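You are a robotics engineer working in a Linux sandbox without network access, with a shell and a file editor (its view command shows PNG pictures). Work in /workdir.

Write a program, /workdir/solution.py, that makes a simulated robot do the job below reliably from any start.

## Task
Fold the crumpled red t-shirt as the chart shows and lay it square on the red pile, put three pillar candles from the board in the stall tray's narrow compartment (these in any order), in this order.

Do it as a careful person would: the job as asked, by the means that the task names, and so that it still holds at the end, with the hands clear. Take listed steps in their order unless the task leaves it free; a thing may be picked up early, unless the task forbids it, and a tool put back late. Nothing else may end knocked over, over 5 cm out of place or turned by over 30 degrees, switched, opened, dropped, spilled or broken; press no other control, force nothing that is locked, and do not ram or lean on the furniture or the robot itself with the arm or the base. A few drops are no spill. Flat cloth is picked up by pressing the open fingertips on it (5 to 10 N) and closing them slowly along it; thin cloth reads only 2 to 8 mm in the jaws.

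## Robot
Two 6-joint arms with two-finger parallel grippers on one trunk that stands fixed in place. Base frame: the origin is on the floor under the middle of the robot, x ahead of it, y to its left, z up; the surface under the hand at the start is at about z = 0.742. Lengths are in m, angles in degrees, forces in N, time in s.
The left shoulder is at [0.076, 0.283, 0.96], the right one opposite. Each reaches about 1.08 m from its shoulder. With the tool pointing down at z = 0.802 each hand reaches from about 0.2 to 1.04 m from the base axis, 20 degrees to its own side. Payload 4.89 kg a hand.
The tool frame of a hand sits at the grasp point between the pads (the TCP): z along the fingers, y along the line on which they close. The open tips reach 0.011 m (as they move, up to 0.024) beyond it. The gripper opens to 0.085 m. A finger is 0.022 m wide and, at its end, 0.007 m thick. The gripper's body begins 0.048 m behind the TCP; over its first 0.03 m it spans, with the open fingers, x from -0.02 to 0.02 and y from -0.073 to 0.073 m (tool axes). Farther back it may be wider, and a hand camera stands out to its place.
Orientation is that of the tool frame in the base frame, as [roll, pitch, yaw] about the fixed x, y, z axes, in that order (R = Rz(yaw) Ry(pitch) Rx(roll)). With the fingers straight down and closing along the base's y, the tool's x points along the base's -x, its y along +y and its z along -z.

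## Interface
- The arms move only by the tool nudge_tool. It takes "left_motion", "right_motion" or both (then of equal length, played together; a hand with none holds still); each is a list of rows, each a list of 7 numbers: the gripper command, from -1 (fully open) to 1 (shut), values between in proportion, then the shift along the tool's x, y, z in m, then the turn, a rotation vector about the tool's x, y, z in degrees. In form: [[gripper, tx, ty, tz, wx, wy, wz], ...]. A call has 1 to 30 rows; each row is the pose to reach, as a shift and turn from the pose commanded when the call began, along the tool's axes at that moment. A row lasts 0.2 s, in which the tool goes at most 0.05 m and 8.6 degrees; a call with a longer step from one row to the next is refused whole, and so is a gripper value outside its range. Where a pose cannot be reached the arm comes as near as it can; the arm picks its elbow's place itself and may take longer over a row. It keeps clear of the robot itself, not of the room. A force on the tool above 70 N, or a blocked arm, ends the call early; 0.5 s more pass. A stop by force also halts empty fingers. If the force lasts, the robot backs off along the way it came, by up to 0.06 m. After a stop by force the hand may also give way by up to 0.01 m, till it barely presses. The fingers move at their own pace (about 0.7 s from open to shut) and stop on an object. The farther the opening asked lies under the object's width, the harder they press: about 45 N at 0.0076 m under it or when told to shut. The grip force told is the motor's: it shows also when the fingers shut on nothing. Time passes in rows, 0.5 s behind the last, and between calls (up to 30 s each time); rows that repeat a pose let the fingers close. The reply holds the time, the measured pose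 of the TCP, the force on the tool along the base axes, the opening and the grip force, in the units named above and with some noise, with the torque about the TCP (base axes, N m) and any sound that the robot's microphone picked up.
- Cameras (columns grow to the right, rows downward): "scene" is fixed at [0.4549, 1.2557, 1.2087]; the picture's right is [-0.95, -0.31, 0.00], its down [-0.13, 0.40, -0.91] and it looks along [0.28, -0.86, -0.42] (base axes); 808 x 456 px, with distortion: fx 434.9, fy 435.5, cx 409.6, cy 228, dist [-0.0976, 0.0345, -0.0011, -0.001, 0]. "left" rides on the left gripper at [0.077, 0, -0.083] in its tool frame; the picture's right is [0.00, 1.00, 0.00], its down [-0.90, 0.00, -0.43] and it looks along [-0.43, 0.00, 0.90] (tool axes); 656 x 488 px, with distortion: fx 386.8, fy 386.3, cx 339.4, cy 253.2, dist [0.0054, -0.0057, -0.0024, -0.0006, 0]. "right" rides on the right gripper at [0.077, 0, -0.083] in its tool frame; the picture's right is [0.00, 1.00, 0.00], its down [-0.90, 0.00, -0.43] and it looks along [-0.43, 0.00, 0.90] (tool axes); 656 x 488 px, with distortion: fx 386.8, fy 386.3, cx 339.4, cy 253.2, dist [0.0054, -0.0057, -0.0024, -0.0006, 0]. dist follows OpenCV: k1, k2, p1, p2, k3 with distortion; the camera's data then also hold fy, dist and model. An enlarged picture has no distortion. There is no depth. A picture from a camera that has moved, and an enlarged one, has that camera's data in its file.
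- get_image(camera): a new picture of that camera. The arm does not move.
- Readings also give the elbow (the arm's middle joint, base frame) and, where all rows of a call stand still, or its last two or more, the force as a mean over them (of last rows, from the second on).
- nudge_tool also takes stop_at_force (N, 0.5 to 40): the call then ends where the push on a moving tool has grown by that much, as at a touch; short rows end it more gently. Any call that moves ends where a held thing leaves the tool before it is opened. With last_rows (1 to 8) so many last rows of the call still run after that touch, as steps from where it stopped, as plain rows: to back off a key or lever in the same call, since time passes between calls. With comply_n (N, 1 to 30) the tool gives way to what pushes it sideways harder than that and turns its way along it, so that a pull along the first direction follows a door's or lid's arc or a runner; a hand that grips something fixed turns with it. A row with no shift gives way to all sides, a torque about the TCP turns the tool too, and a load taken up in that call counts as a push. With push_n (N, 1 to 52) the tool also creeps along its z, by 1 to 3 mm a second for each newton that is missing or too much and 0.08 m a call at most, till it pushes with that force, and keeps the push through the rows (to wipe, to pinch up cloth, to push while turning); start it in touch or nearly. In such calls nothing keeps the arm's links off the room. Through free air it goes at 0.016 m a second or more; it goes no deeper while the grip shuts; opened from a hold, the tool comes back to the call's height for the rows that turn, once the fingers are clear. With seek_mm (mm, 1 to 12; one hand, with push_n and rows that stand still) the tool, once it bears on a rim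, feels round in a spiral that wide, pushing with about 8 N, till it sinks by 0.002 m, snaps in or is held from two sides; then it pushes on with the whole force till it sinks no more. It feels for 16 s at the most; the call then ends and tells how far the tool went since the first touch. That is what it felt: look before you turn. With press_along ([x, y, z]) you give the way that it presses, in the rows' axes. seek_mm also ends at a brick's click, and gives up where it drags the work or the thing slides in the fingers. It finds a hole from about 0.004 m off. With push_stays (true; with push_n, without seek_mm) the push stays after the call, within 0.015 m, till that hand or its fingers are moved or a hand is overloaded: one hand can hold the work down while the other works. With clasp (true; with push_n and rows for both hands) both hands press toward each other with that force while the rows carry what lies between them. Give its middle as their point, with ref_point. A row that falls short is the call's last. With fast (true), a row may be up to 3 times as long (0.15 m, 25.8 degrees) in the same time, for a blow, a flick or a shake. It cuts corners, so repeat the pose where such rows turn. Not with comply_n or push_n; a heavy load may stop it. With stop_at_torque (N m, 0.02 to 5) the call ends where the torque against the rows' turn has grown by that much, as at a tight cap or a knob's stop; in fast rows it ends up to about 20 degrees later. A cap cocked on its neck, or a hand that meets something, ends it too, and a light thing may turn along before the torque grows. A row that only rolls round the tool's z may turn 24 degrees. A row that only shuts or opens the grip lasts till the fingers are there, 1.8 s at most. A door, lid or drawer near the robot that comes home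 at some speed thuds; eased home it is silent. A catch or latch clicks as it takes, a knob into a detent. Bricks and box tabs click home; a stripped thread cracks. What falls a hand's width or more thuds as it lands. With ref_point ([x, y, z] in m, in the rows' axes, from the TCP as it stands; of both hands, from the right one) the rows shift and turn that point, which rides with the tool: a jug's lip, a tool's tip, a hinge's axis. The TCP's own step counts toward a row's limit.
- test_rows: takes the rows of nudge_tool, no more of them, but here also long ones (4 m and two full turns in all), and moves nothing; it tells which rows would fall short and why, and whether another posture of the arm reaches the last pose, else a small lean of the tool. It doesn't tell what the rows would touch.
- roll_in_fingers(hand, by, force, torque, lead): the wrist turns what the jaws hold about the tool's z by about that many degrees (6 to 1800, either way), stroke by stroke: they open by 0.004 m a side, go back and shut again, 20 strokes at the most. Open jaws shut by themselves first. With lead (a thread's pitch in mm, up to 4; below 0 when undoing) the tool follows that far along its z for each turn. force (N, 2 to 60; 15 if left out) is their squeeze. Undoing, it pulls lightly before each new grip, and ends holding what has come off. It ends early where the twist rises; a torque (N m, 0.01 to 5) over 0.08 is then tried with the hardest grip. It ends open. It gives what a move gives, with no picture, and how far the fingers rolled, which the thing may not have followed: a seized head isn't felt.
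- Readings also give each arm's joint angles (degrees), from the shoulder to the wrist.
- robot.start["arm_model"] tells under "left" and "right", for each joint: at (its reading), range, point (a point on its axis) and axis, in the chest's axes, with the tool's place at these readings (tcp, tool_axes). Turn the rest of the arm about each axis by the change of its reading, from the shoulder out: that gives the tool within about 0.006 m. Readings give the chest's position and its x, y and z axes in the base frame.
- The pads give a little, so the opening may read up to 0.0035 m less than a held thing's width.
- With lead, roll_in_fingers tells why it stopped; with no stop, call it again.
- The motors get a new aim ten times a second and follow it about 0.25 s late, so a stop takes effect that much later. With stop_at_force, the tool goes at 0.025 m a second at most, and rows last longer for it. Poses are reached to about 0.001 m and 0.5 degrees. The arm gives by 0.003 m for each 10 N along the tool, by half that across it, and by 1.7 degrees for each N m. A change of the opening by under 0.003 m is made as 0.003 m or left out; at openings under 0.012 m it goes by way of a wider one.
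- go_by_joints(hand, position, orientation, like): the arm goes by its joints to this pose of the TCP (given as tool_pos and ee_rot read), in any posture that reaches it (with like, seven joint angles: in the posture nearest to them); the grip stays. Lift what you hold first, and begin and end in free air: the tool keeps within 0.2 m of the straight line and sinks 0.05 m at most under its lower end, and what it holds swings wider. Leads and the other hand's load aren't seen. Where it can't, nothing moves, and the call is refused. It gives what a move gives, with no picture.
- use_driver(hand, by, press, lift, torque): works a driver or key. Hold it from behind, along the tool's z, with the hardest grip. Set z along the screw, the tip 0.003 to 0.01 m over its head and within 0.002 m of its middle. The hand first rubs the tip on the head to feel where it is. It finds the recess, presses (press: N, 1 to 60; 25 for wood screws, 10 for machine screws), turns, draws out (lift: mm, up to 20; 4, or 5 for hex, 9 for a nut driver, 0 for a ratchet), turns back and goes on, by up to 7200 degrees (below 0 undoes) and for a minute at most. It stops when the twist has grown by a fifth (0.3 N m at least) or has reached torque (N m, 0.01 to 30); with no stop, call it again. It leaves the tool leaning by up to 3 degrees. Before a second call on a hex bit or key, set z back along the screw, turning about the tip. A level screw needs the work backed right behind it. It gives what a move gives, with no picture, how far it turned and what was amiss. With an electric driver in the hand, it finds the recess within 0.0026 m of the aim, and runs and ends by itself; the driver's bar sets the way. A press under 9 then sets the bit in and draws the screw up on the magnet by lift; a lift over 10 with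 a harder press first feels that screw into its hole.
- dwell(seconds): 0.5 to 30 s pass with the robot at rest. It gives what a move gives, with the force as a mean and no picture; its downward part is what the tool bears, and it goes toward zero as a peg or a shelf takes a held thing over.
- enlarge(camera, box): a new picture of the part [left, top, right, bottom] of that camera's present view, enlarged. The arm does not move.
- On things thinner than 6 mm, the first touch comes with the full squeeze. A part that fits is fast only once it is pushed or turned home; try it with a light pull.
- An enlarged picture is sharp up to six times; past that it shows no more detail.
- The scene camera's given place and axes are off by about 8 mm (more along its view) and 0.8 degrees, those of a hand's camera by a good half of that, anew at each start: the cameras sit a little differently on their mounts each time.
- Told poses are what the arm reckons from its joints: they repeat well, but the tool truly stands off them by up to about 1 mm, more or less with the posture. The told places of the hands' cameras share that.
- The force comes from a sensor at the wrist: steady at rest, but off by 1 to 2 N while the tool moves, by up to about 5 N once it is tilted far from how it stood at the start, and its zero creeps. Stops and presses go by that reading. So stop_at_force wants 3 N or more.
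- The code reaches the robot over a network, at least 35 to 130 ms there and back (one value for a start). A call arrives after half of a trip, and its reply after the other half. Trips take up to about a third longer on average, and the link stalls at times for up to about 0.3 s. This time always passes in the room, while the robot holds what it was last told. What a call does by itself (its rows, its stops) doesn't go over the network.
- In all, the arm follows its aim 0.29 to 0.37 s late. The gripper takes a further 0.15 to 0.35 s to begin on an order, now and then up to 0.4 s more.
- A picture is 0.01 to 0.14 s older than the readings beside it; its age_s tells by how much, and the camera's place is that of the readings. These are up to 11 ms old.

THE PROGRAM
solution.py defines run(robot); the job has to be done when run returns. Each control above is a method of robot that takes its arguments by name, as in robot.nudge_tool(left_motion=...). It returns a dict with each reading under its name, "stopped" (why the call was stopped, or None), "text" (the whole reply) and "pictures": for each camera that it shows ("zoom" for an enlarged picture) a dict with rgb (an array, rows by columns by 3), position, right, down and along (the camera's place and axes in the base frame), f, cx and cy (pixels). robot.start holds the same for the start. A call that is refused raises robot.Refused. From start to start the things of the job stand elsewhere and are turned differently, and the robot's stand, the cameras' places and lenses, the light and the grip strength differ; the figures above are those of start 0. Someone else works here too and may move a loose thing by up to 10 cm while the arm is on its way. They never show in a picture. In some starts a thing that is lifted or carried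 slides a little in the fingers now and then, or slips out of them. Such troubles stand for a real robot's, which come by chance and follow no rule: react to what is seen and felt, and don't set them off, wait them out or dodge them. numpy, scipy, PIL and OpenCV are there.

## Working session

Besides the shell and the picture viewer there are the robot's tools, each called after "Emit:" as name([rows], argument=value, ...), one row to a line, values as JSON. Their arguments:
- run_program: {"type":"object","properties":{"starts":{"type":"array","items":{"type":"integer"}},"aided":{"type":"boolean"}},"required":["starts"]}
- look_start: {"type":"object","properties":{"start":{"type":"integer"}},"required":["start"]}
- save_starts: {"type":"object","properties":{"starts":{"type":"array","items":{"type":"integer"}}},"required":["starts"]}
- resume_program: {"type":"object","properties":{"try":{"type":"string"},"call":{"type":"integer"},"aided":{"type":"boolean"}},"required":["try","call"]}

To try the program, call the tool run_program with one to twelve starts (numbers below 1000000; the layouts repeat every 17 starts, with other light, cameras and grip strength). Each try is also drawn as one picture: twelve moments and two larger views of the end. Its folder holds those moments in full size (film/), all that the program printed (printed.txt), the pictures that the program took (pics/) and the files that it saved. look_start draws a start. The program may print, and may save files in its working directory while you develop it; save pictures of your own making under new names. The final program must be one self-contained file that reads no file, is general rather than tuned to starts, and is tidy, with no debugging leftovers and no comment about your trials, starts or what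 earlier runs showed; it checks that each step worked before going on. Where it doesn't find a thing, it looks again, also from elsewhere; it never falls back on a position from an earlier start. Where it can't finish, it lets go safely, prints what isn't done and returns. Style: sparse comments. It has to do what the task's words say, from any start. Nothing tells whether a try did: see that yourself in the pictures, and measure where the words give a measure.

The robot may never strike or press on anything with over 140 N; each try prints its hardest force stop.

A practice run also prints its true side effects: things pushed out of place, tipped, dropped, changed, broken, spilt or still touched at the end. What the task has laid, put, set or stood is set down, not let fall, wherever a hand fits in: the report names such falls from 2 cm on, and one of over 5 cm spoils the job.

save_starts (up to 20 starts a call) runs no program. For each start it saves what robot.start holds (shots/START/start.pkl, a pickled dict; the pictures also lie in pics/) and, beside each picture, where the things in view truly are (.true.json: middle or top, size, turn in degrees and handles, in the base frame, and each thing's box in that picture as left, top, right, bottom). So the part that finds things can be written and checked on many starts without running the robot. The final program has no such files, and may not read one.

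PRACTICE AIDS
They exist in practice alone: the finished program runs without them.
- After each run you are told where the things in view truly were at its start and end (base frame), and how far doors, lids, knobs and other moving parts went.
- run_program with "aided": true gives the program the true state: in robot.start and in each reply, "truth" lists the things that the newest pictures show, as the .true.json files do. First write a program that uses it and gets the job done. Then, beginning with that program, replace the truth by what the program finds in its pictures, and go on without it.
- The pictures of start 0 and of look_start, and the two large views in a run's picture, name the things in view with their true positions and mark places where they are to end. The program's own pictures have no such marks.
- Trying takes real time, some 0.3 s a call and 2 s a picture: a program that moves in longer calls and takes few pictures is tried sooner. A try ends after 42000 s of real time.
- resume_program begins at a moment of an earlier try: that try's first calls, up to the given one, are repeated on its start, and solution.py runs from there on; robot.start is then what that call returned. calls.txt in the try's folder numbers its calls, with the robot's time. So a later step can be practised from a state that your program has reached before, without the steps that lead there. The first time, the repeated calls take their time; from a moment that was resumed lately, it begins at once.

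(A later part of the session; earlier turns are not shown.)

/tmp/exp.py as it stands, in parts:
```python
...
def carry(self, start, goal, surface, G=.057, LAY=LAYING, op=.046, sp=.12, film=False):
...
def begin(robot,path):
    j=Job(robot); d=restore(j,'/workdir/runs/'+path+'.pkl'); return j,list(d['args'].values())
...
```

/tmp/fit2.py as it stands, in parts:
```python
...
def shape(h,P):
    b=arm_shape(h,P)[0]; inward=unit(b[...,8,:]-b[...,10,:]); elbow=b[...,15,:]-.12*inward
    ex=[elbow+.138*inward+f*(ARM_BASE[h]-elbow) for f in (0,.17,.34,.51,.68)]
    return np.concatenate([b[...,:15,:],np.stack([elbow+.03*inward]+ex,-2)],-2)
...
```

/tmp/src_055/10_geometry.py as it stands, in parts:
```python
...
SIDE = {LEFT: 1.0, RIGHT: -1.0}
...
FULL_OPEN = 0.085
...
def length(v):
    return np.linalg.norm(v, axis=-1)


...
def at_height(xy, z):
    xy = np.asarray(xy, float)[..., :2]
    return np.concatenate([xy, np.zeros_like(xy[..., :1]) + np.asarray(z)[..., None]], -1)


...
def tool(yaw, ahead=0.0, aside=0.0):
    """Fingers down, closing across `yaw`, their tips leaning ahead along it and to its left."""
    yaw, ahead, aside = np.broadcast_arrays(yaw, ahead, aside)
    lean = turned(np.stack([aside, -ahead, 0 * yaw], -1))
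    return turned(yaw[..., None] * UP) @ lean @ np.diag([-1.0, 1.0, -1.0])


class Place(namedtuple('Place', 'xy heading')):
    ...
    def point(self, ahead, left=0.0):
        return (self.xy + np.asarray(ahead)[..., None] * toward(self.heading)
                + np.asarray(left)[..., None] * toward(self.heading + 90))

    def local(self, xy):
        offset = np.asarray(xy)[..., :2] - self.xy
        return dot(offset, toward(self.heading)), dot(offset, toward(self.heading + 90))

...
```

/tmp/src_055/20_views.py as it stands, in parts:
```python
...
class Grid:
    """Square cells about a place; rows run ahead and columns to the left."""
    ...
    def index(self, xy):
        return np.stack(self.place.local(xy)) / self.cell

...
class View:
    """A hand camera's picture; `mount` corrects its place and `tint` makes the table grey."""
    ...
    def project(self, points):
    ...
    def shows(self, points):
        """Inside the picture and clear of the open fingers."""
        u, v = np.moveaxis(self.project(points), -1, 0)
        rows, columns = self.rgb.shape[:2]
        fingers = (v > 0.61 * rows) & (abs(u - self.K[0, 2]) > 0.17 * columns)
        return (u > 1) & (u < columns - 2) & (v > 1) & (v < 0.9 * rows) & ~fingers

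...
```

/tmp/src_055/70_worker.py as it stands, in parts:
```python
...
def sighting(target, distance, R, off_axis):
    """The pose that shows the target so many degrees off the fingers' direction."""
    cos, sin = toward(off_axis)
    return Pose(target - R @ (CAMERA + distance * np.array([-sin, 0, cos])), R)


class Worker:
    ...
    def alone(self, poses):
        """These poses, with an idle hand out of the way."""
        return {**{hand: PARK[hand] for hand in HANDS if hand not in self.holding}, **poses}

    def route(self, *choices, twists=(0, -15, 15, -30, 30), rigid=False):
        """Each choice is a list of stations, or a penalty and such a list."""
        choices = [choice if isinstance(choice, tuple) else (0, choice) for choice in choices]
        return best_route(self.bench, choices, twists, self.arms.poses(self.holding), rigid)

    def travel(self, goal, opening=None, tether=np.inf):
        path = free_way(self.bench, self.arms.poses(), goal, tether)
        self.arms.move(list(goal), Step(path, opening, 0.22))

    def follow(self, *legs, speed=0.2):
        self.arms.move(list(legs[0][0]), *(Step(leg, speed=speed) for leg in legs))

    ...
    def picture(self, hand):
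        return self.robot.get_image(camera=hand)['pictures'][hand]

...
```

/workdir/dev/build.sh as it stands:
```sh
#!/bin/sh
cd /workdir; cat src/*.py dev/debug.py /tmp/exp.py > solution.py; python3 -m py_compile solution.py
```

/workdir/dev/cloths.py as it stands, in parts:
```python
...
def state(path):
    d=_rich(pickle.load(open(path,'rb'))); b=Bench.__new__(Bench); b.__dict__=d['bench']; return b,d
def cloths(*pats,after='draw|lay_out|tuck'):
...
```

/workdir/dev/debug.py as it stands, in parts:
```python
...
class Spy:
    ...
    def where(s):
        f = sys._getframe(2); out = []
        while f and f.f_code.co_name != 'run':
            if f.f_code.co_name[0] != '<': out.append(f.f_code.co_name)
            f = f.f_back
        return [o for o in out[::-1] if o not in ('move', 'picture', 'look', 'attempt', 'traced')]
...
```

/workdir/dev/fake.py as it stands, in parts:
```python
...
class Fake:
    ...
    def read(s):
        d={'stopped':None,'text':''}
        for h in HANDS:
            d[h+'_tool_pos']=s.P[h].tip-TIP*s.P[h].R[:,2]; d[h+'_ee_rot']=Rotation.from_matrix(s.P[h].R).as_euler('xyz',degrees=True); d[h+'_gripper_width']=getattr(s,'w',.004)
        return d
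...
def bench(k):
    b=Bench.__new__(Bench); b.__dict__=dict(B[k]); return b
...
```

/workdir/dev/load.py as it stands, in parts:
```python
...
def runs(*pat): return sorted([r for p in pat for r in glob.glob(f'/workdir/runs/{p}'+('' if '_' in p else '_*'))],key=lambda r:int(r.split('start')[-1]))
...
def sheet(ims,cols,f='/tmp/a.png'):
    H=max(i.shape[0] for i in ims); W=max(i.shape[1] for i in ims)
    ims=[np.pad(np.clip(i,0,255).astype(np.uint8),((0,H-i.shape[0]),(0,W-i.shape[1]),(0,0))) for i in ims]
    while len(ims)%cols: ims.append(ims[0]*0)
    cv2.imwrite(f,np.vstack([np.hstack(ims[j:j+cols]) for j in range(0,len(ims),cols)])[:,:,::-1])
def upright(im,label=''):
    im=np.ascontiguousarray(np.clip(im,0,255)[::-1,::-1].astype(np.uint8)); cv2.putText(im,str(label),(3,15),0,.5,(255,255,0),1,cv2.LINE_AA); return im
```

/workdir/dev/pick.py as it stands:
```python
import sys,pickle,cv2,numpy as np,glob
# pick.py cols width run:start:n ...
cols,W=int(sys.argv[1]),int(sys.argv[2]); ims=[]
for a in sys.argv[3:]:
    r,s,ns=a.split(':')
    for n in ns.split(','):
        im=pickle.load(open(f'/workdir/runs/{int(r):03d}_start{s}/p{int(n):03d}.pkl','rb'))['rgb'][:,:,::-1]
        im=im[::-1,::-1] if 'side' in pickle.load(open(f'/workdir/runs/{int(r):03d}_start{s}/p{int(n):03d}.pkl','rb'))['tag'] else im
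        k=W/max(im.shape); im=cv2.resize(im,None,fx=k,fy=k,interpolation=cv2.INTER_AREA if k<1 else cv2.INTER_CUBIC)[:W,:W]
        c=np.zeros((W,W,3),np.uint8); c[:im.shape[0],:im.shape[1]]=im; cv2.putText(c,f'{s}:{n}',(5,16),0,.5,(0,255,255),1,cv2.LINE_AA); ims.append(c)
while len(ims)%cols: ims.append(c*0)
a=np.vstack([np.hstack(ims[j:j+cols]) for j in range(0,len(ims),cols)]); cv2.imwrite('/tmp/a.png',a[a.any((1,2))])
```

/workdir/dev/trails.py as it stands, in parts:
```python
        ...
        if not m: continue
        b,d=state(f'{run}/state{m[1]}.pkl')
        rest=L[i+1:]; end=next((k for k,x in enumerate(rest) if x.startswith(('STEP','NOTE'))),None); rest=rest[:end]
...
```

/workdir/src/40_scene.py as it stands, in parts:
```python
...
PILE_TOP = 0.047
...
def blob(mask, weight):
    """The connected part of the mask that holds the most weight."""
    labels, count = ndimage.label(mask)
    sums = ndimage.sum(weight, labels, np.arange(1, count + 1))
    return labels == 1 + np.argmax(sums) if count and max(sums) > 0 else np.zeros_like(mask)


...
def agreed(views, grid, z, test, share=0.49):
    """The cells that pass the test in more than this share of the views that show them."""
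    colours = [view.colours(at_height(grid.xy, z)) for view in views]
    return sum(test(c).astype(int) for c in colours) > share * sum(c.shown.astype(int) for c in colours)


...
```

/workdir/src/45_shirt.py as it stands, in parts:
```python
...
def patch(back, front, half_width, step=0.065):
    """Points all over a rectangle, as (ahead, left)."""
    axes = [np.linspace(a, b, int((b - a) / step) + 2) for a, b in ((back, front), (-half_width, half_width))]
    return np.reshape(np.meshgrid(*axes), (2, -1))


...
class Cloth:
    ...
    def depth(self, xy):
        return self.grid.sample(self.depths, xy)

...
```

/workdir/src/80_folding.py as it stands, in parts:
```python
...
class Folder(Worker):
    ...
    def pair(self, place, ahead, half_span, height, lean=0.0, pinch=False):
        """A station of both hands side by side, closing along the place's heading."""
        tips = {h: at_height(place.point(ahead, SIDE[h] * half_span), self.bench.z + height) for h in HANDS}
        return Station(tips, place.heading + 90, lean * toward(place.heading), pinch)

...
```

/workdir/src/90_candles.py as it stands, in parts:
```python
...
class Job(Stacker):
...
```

View /tmp/a.png

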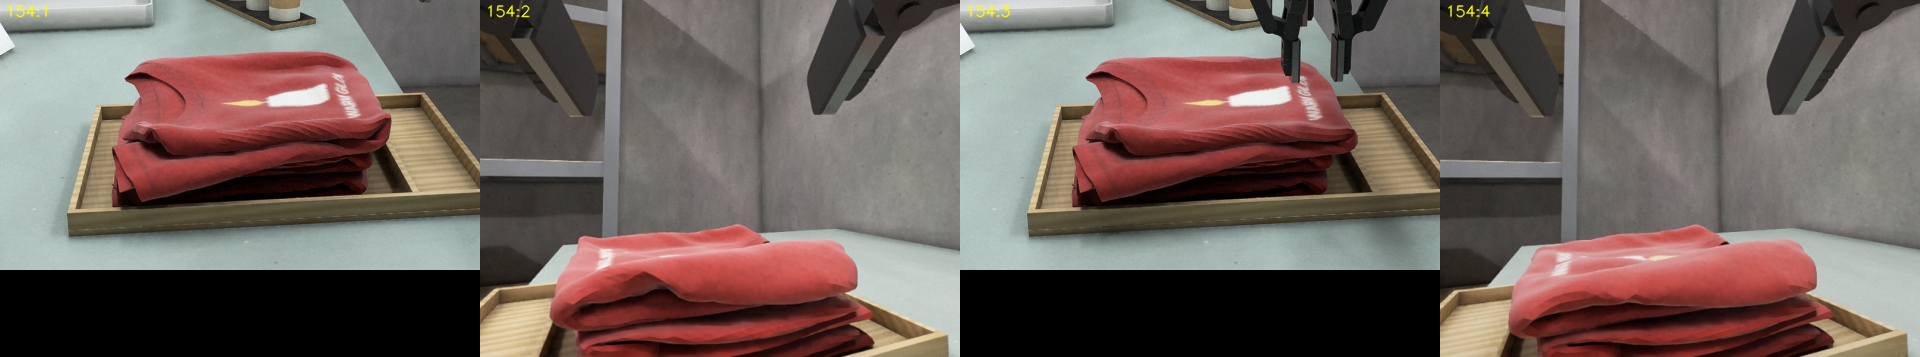

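```bash
cd /workdir && for r in runs/0[3-6]*; do w=$(grep -h "carry/pinch\]" $r/log.txt 2>/dev/null | tail -1 | grep -o "w=[0-9.]*" | tr '\n' ' '); [ -n "$w" ] && echo $r $w $(grep -h "carry/follow" $r/log.txt | tail -1 | grep -o "w=[0-9.]*" | tr '\n' ' ') $(grep -hE "^M laid|^packet true" $r/log.txt | head -1 | cut -c1-170); done; cat dev/top.py; ls dev/*.py /tmp/*.py | tr '\n' ' '; python3 -c "import mujoco" ; python3 -c "import numba"; which gcc g++ cc clang rustc
```

```text
runs/050_start105 w=0.0079 w=0.0043 w=0.0073 w=0.0036
runs/055_start123 w=0.0065 w=0.0056 w=0.0053 w=0.0048
runs/055_start128 w=0.0051 w=0.0061 w=0.0048 w=0.0051
runs/056_start128 w=0.0071 w=0.0044 w=0.0054 w=0.0041
runs/057_start128 w=0.0071 w=0.0054 w=0.0061 w=0.0051
runs/059_start137 w=0.0064 w=0.0071 w=0.0064 w=0.0064 packet true [(-126, 94), (-127, -97), (114, -100), (106, 110), (105, 55), (123, -63), (19, 4), (43, -15)] high 63
runs/059_start141 w=0.0075 w=0.0072 w=0.0072 w=0.0064 packet true [(-124, -91), (93, -100), (105, 117), (-128, 82), (114, 91), (111, -31), (17, 39), (30, -21)] high 38
runs/060_start137 w=0.0071 w=0.0071 w=0.0069 w=0.0064 M laid [(-122, 92), (-126, -98), (114, -107), (106, 111), (111, 59), (125, -71), (21, 5), (44, -18)] z [8, 8, 5, 16] high 38 mid 11
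runs/061_start137 w=0.0069 w=0.0069 w=0.0064 w=0.0064 M laid [(-123, 93), (-126, -96), (116, -104), (106, 106), (109, 55), (126, -65), (22, 5), (42, -22)] z [15, 12, 5, 18] high 37 mid 11
runs/062_start154 w=0.0066 w=0.0049 w=0.0066 w=0.0046 packet true [(-124, 89), (-120, -89), (88, -97), (109, 118), (115, 68), (116, -58), (23, 30), (34, -42)] high 54
runs/063_start154 w=0.0066 w=0.0053 w=0.0066 w=0.0049 M laid [(-121, 89), (-119, -86), (114, -68), (110, 114), (116, 70), (114, -68), (30, 27), (32, -46)] z [13, 14, 5, 19] high 39 mid 12
runs/064_start154 w=0.0059 w=0.0053 w=0.0056 w=0.0046 M laid [(-117, 93), (-121, -86), (89, -95), (107, 127), (115, 87), (100, -65), (31, 22), (33, -41)] z [14, 19, 5, 21] high 41 mid 12
# top.py run:start:pic:staterun ... packet from above at its height, with the 0.20 x 0.25 box and +-18 mm
exec(open('/workdir/dev/cloths.py').read())
ims=[]
for a in sys.argv[1:]:
    r,s,*rest=a.split(':'); run=f'/workdir/runs/{int(r):03d}_start{s}'
    L=open(run+'/log.txt').read()
    n=int(rest[0]) if rest else int(re.findall(r'pic (\d+) \w+ \S*square_up\S*see_stall',L)[-1])
    sr=f'/workdir/runs/{int(rest[1]):03d}_start{s}' if len(rest)>1 else run
    b,d=state(sr+'/state%s.pkl'%re.findall(r'STEP (?:square_up|drag) call (\d+)',open(sr+'/log.txt').read())[-1])
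    p=pickle.load(open(f'{run}/p{n:03d}.pkl','rb')); v=View(p,d['mounts'][p['cam']],d['tints'][p['cam']])
    pile=b.stall.pile.place; g=Grid(pile,.16,.16,.0007); P=at_height(g.xy,b.z+PILE_TOP+.017)
    im=cv2.remap(v.rgb,v.project(P).astype(np.float32),None,cv2.INTER_CUBIC); red=v.colours(P).red; m=ndimage.binary_fill_holes(blob(red,red))
    A,Lf=pile.local(g.xy[m]); print(a,'ahead %d %d'%(1000*A.min(),1000*A.max()),'widths',[(int(1000*Lf[abs(A-x)<.005].max()),int(1000*Lf[abs(A-x)<.005].min())) for x in (-.1,-.05,0,.04,.08)],'eye',np.array(pile.local(v.eye)),v.eye[2]-b.z)
    q=g.index(pile.point(np.array([-.125,.125]),np.array([-.1,.1]))).astype(int); cv2.rectangle(im,(q[1,0],q[0,0]),(q[1,1],q[0,1]),(0,255,0),1)
    ims.append(upright(im,a))
sheet(ims,min(4,len(ims)))
/tmp/batch.py /tmp/c.py /tmp/c2.py /tmp/c3.py /tmp/carry.py /tmp/e.py /tmp/e1.py /tmp/exp.py /tmp/fit.py /tmp/fit2.py /tmp/g.py /tmp/gen.py /tmp/gen2.py /tmp/lay.py /tmp/rect.py /tmp/s.py /tmp/s2.py /tmp/s3.py /tmp/t.py /tmp/t1.py /tmp/t2.py /tmp/t3.py /tmp/t4.py /tmp/t5.py /tmp/tri.py /tmp/v.py /tmp/w.py dev/base.py dev/benches.py dev/cloths.py dev/corners.py dev/debug.py dev/draws.py dev/ed.py dev/fake.py dev/fitarm.py dev/fitarm2.py dev/fitarm3.py dev/geo.py dev/layouts.py dev/load.py dev/packets.py dev/pick.py dev/plans.py dev/sheet.py dev/top.py dev/trails.py dev/trays.py dev/truth.py Traceback (most recent call last):
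  File "<string>", line 1, in <module>
    import numba
ModuleNotFoundError: No module named 'numba'
which: no gcc in (/usr/local/sbin:/usr/local/bin:/usr/sbin:/usr/bin:/sbin:/bin)
which: no g++ in (/usr/local/sbin:/usr/local/bin:/usr/sbin:/usr/bin:/sbin:/bin)
which: no cc in (/usr/local/sbin:/usr/local/bin:/usr/sbin:/usr/bin:/sbin:/bin)
which: no clang in (/usr/local/sbin:/usr/local/bin:/usr/sbin:/usr/bin:/sbin:/bin)
which: no rustc in (/usr/local/sbin:/usr/local/bin:/usr/sbin:/usr/bin:/sbin:/bin)
```

```bash
cd /workdir && cat > dev/height.py <<'EOF'
# height map of the packet by plane sweep
exec(open('/workdir/dev/cloths.py').read())
def sweep(V,pile,z0,cell=.001,hs=np.arange(-.012,.07,.002)):
    g=Grid(pile,.15,.14,cell); G=[]
    for v in V:
        y=np.log(v.rgb.astype(np.float32).sum(2)+30); G.append(cv2.GaussianBlur(y,(0,0),.7)-cv2.GaussianBlur(y,(0,0),4))
    S=[]
    for h in hs:
        P=at_height(g.xy,z0+h); I=[]; M=[]
        for v,y in zip(V,G):
            i=cv2.remap(y,v.project(P).astype(np.float32),None,1); m=v.shows(P); I.append(m*i/np.sqrt(cv2.GaussianBlur(i*i,(0,0),3)+1e-6)); M.append(m*1.)
        n=sum(M); S.append(cv2.GaussianBlur((sum(I)**2-sum(i*i for i in I))/np.maximum(n*(n-1),1),(0,0),5))
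    S=np.array(S); H=hs[S.argmax(0)]; return g,ndimage.median_filter(H,9),S.max(0)
def show(V,pile,z0,name):
    g,H,c=sweep(V,pile,z0); v=min(V,key=lambda v:length(v.eye[:2]-pile.xy))
    P=at_height(g.xy,z0+.015); im=cv2.remap(v.rgb,v.project(P).astype(np.float32),None,cv2.INTER_CUBIC)
    red=agreed(V,g,z0+.012,lambda c:c.red,.7); m=ndimage.binary_fill_holes(blob(red,red)); inner=g.depth(m)>.004
    A,Lf=pile.local(g.xy[m]); print(name,len(V),'views; ahead %d %d'%(1000*A.min(),1000*A.max()),'sides',[(int(1000*Lf[abs(A-x)<.005].max()),int(1000*Lf[abs(A-x)<.005].min())) for x in (-.1,-.05,0,.04,.08)],'height 50/95/99',(1000*np.quantile(H[inner],[.5,.95,.99])).round())
    col=cv2.applyColorMap(np.uint8(np.clip(H/.06,0,1)*255),cv2.COLORMAP_TURBO)[:,:,::-1]*np.where(m,1,.3)[...,None]
    q=g.index(pile.point(np.array([-.122,.122]),np.array([-.105,.105]))).astype(int); cv2.rectangle(im,(q[1,0],q[0,0]),(q[1,1],q[0,1]),(0,255,0),1)
    return np.vstack([upright(im,name),upright(col)])
if sys.argv[0].endswith('height.py'):
    ims=[]
    for run in runs(*sys.argv[1:]):
        L=open(run+'/log.txt').read()
        m=re.search(r'STEP (?:stock_candles|scan) call (\d+)',L)
        if not m: continue
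        b,d=state(f'{run}/state{m[1]}.pkl'); pile=b.stall.pile.place
        P=[pickle.load(open(f'{run}/p{int(n):03d}.pkl','rb')) for n in re.findall(r'pic (\d+) (?:left|right)',L[m.end():])]
        V=[View(p,d['mounts'][p['cam']],d['tints'][p['cam']]) for p in P]
        V=[v for v in V if v.shows(at_height(pile.point(*patch(-.12,.12,.1)),b.z+.06)).mean()>.6]
        V=[v for i,v in enumerate(V) if all(length(v.eye-u.eye)>.02 for u in V[:i])]
        ims.append(show(V,pile,b.z+PILE_TOP,run.split('/')[-1]))
    sheet(ims,6)
EOF
python3 dev/height.py 059 062
```

```text
059_start137 2 views; ahead -128 119 sides [(97, -103), (101, -103), (113, -112), (118, -116), (115, -116)] height 50/95/99 [22. 46. 68.]
059_start141 3 views; ahead -130 119 sides [(89, -106), (95, -114), (104, -116), (111, -113), (114, -108)] height 50/95/99 [26. 42. 64.]
062_start154 2 views; ahead -126 119 sides [(94, -99), (105, -97), (110, -105), (118, -105), (120, -103)] height 50/95/99 [24. 42. 64.]
```

View /tmp/a.png

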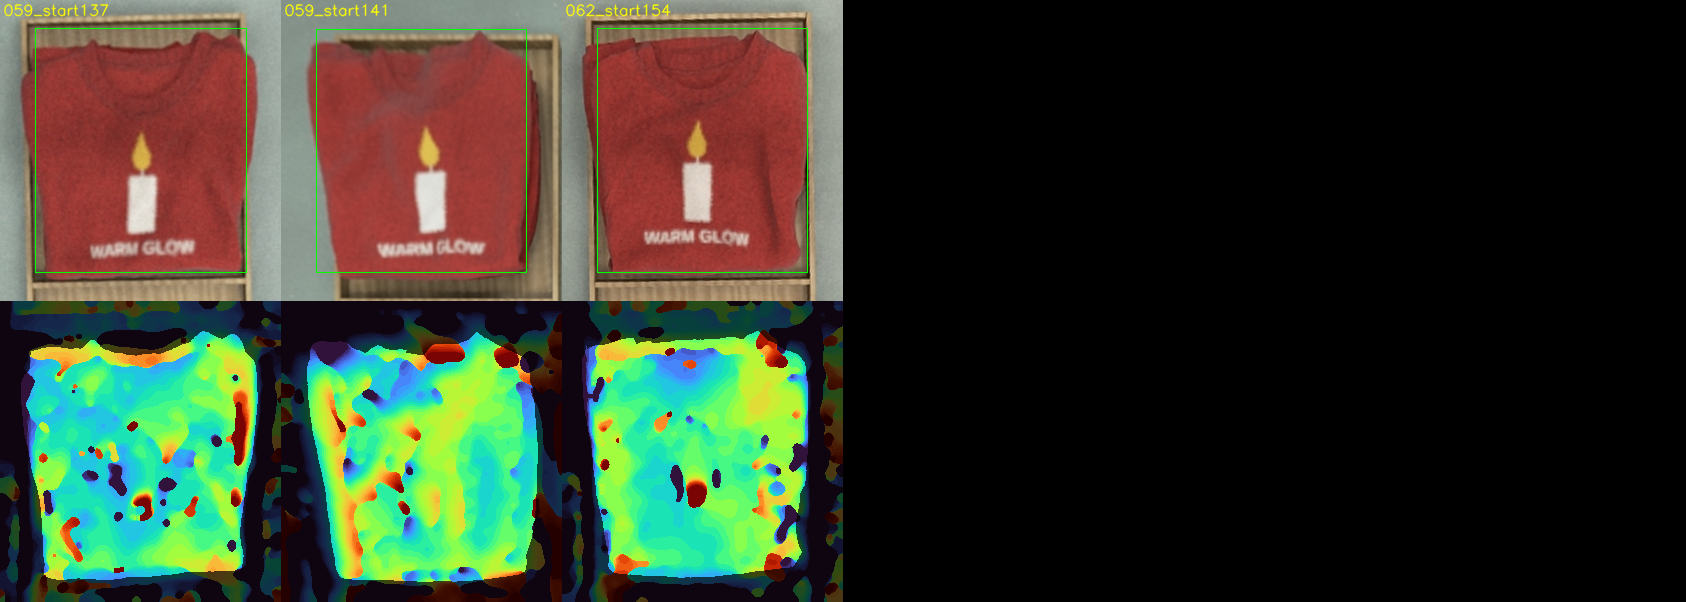

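```bash
cd /workdir && for r in 056 057 058; do ls runs/${r}*/ | grep -v pkl | tr '\n' ' '; f=$(ls runs/${r}*/solution.py 2>/dev/null); [ -n "$f" ] && sed -n '/^def main/,$p' $f | cut -c1-200; grep -hE "^M|^packet" runs/${r}*/log.txt | cut -c1-170; done
```

```text
calls.txt film film.png log.txt pics printed.txt solution.py def main(robot):
    job=Job(robot); d=restore(job,'/workdir/runs/055_start128/state77.pkl'); carry(job,*d['args'].values())
calls.txt film film.png log.txt pics printed.txt solution.py def main(robot):
    job=Job(robot); d=restore(job,'/workdir/runs/055_start128/state77.pkl'); a,b,c=d['args'].values(); carry(job,a.shifted(-.011),b.shifted(-.005),c,G=.048); pat(job,b)
calls.txt film film.png log.txt pics printed.txt solution.py def main(robot):
    job=Job(robot); d=restore(job,'/workdir/runs/055_start128/state77.pkl'); a,b,c=d['args'].values(); job.see_cloth().flat(a.shifted(-WAIST),[1,-1]); shot('s',at_height(a.xy,job.bench.z),.2); job.see
```

```bash
cd /workdir && grep -h "^def carry" runs/05[678]*/solution.py; grep -h "^WAIST" runs/05[058]_start1[02][58]/solution.py; tail -1 runs/058*/solution.py | cut -c200-; for r in 055 056 057 058; do grep -E "^film" runs/${r}_start128/log.txt | tr '\n' ' '; echo; done; python3 dev/pick.py 4 480 055:128:$(grep -E "^film" runs/055_start128/log.txt | head -1 | cut -d' ' -f2) 056:128:$(grep -E "^film" runs/056_start128/log.txt | tail -1 | cut -d' ' -f2) 057:128:$(grep -E "^film" runs/057_start128/log.txt | tail -1 | cut -d' ' -f2) 058:128:$(grep -E "^film" runs/058_start128/log.txt | tail -1 | cut -d' ' -f2)
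```

```text
def carry(self, start, goal, surface, G=.055, LAY=LAYING, op=.046, sp=.12):
def carry(self, start, goal, surface, G=.055, LAY=LAYING, op=.046, sp=.12):
WAIST = -0.228
WAIST_GRIP = 0.076
WAIST = -0.228
WAIST_GRIP = 0.076
WAIST = -0.228
WAIST_GRIP = 0.076
e_stall(); print(robot.truth)

film 1 hang film 2 over film 3 half film 6 end 
film 3 end film 4 pat film 7 end 
film 4 s Traceback (most recent call last):
  File "/workdir/dev/pick.py", line 7, in <module>
    im=pickle.load(open(f'/workdir/runs/{int(r):03d}_start{s}/p{int(n):03d}.pkl','rb'))['rgb'][:,:,::-1]
                                                                ~~~^^^
ValueError: invalid literal for int() with base 10: ''
```

View /tmp/a.png

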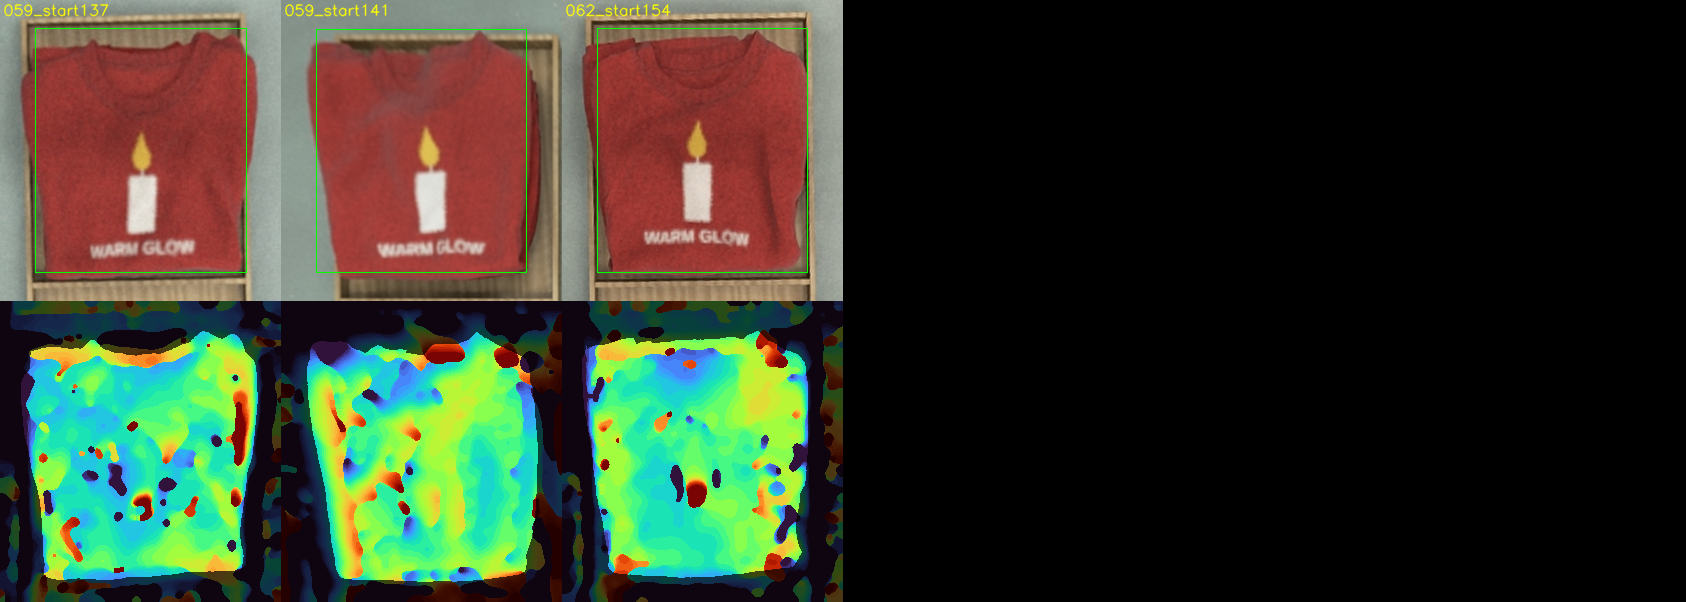

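```bash
cd /workdir && cat >> /tmp/carry.py <<'EOF'
def scan(j,pile,tag):
    n=SPY.n; j.travel(j.alone({}))if 0 else 0
    for a in (-.06,.06):
        j.travel({h:sighting(at_height(pile.xy,j.bench.z+.06),.42,tool(pile.heading-SIDE[h]*60,14,SIDE[h]*a*150),14) for h in HANDS},FULL_OPEN)
        for h in HANDS: j.picture(h)
    print('SCAN',tag,n+1,SPY.n); measure(j,tag,pile)
def dress(j,pile,strokes,op=.06,sp=.06):
    legs=j.route([j.pair(pile,a,half,PILE_TOP+h) for a,way in strokes for half,h in way],twists=[0])
    j.travel(legs[0][-1],op); j.follow(*legs[1:],speed=sp)
SIDEPAT=(.065,[(.15,.05),(.15,-.012),(.128,-.006),(.12,.002),(.098,.003),(.12,.012),(.12,.05)])
def TOP(a,half=.08,low=.008): return (a,[(half,.05),(half,low),(half,low),(half,.05)])
def OUT(a): return (a,[(.057,.05),(.057,.011),(.1,.006),(.1,.05)])
EOF
cat /tmp/carry.py > /tmp/exp.py; cat >> /tmp/exp.py <<'EOF'
def main(robot):
    j,a=begin(robot,'062_start154/state110'); p=a[1]
    j.carry(*a); scan(j,p,'laid')
    dress(j,p,[OUT(-.075),SIDEPAT]); scan(j,p,'side')
    dress(j,p,[TOP(-.015),TOP(.065)]); scan(j,p,'top')
EOF
dev/build.sh; cat > dev/scans.py <<'EOF'
# scans.py statefile runs...
import sys
exec(open('/workdir/dev/height.py').read())
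b,d=state('/workdir/runs/'+sys.argv[1]+'.pkl'); ims=[]
for run in sorted(runs(*sys.argv[2:])):
    L=open(run+'/log.txt').read()
    for m in re.finditer(r'SCAN (\S+) (\d+) (\d+)\n.*\n(.*)',L):
        P=[pickle.load(open(f'{run}/p{n:03d}.pkl','rb')) for n in range(int(m[2]),int(m[3])+2)]
        im=show([View(p,d['mounts'][p['cam']],d['tints'][p['cam']]) for p in P[:-1]],b.stall.pile.place,b.z+PILE_TOP,run.split('/')[-1][:4]+m[1]); print('   ',m[4][:200])
        s=P[-1]['rgb']; w=s.shape[1]; s=s[:,int(.18*w):int(.86*w)]; s=cv2.resize(s,(im.shape[1],int(s.shape[0]*im.shape[1]/s.shape[1])),interpolation=cv2.INTER_AREA)
        ims.append(np.vstack([im,s]))
    if 'CRASH' in L: print(L[L.index('CRASH'):][-600:])
sheet(ims,min(6,len(ims)))
EOF
cat > /tmp/t5.py <<'EOF'
exec(open('/workdir/dev/fake.py').read()); exec(open('/tmp/exp.py').read())
class SPY: n=0
measure=lambda *a:0; Job.picture=lambda *a:0
main(Fake()); print('ok')
EOF
python3 /tmp/t5.py | cut -c1-200
```

```text
SCAN laid 1 0
SCAN side 1 0
SCAN top 1 0
ok
```

Emit:
resume_program(try="062_start154", call=110, aided=true)

```text
start 154: the program ran to its end; ended at 369 s after 39 calls; force stops 0; side effects: stall tray was pushed out of place; picture: runs/065_start154/film.png
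truly, at the start (base frame, m): red t-shirt middle [0.905, -0.288, 0.768], its own corners (two of the hem, then the upper outer ends) [[0.886, -0.367, 0.747], [0.795, -0.22, 0.747], [0.925, -0.222, 0.747], [0.92, -0.308, 0.747]], the middle of its top edge [0.926, -0.219, 0.747], 19% lying open; pillar candle middle [0.529, -0.227, 0.788], turned 27.0 degrees; stall tray's narrow compartment top [0.476, 0.395, 0.748], turned -85.0 degrees; pillar candle middle [0.562, -0.291, 0.788], turned 27.0 degrees; pillar candle middle [0.595, -0.355, 0.788], turned 27.0 degrees; board middle [0.566, -0.3, 0.746], turned 27.0 degrees
truly, at the end (base frame, m): red t-shirt middle [0.649, 0.337, 0.797], its own corners (two of the hem, then the upper outer ends) [[0.693, 0.413, 0.763], [0.708, 0.143, 0.793], [0.739, 0.33, 0.756], [0.706, 0.314, 0.794]], the middle of its top edge [0.729, 0.329, 0.78], 28% lying open; pillar candle middle [0.529, -0.227, 0.788], turned 27.0 degrees; stall tray's narrow compartment top [0.433, 0.273, 0.748], turned -88.0 degrees; pillar candle middle [0.562, -0.291, 0.788], turned 27.0 degrees; pillar candle middle [0.595, -0.355, 0.788], turned 27.0 degrees; folded red t-shirt middle [0.607, 0.255, 0.779], turned -89.0 degrees; folded red t-shirt middle [0.615, 0.28, 0.758], turned -89.0 degrees; stall tray middle [0.577, 0.278, 0.753], turned -88.0 degrees
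```

```bash
cd /workdir; python3 dev/scans.py 062_start154/state110 065
```

```text
065_laid 4 views; ahead -131 118 sides [(101, -99), (108, -107), (117, -111), (121, -111), (117, -113)] height 50/95/99 [26. 46. 58.]
    M laid [(-128, 82), (-123, -89), (111, -102), (98, 120), (104, 113), (111, -102), (19, 25), (31, -43)] z [4, 17, 5, 13] high 37 mid 11
065_side 4 views; ahead -115 144 sides [(74, -105), (116, -111), (140, -114), (140, -130), (140, -139)] height 50/95/99 [24. 52. 56.]
    M side [(-36, -26), (89, -143), (156, 155), (-26, 149), (88, 134), (98, -136), (133, 50), (100, 36)] z [-25, 4, -32, 6] high 53 mid 9
065_top 4 views; ahead -114 144 sides [(74, -105), (116, -112), (140, -114), (140, -132), (140, -139)] height 50/95/99 [22. 46. 52.]
    M top [(-36, -26), (89, -143), (159, 155), (-35, 143), (89, 134), (98, -136), (133, 50), (100, 35)] z [-26, 4, -33, 5] high 49 mid 7
```

View /tmp/a.png

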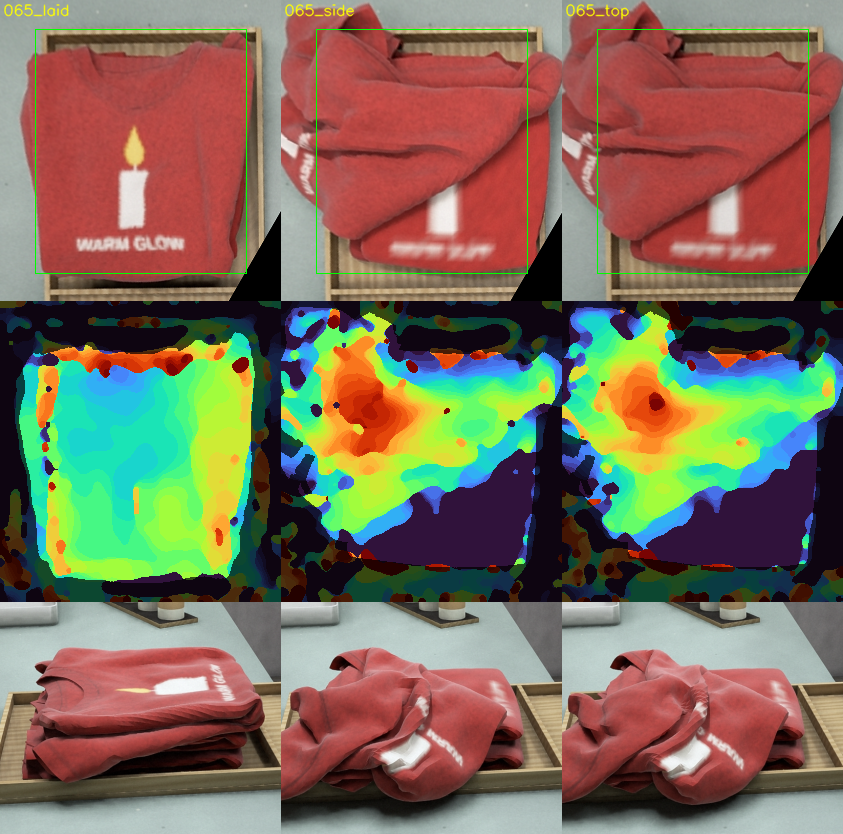

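```bash
cd /workdir && grep dress runs/065*/log.txt | cut -c1-220; ls runs/065*/film; python3 - <<'EOF'
import cv2,glob,numpy as np
F=sorted(glob.glob('/workdir/runs/065*/film/*'))
ims=[cv2.imread(f) for f in F]; print(ims[0].shape)
cv2.imwrite('/tmp/a.png',np.hstack([cv2.resize(i,(640,int(640*i.shape[0]/i.shape[1]))) for i in ims[6:9]]))
EOF
```

```text
  [main/dress/travel] t=340.1 real=366 l: p=[0.53, 0.3328, 0.8626] F=[0.3, 0.6, 0.6] w=0.0598 r: p=[0.5332, 0.2096, 0.8612] F=[0.3, 0.3, -0.4] w=0.0598
  [main/dress/follow] t=346.9 real=449 l: p=[0.6687, 0.4279, 0.8329] F=[0.3, -0.3, 0.3] w=0.0598 r: p=[0.6756, 0.1283, 0.8316] F=[0.3, 0.3, 0.0] w=0.0598
  [main/dress/follow] t=350.5 real=493 l: p=[0.6695, 0.3988, 0.8632] F=[0.4, 0.2, 0.6] w=0.0598 r: p=[0.6752, 0.1588, 0.8629] F=[0.1, -0.2, -0.7] w=0.0598
  [main/dress/travel] t=358.8 real=502 l: p=[0.5886, 0.3587, 0.8637] F=[0.8, -0.2, 0.1] w=0.0598 r: p=[0.5936, 0.1956, 0.8622] F=[-0.2, 0.4, -0.3] w=0.0598
  [main/dress/follow] t=364.5 real=556 l: p=[0.6709, 0.3589, 0.8628] F=[0.3, 0.3, -0.3] w=0.0598 r: p=[0.6744, 0.1984, 0.8626] F=[-0.2, 0.2, -0.9] w=0.0598
00_298s.png
01_315s.png
02_315s.png
03_334s.png
04_337s.png
05_337s.png
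06_337s.png
07_355s.png
08_356s.png
09_369s.png
10_369s.png
11_369s.png
(400, 640, 3)
```

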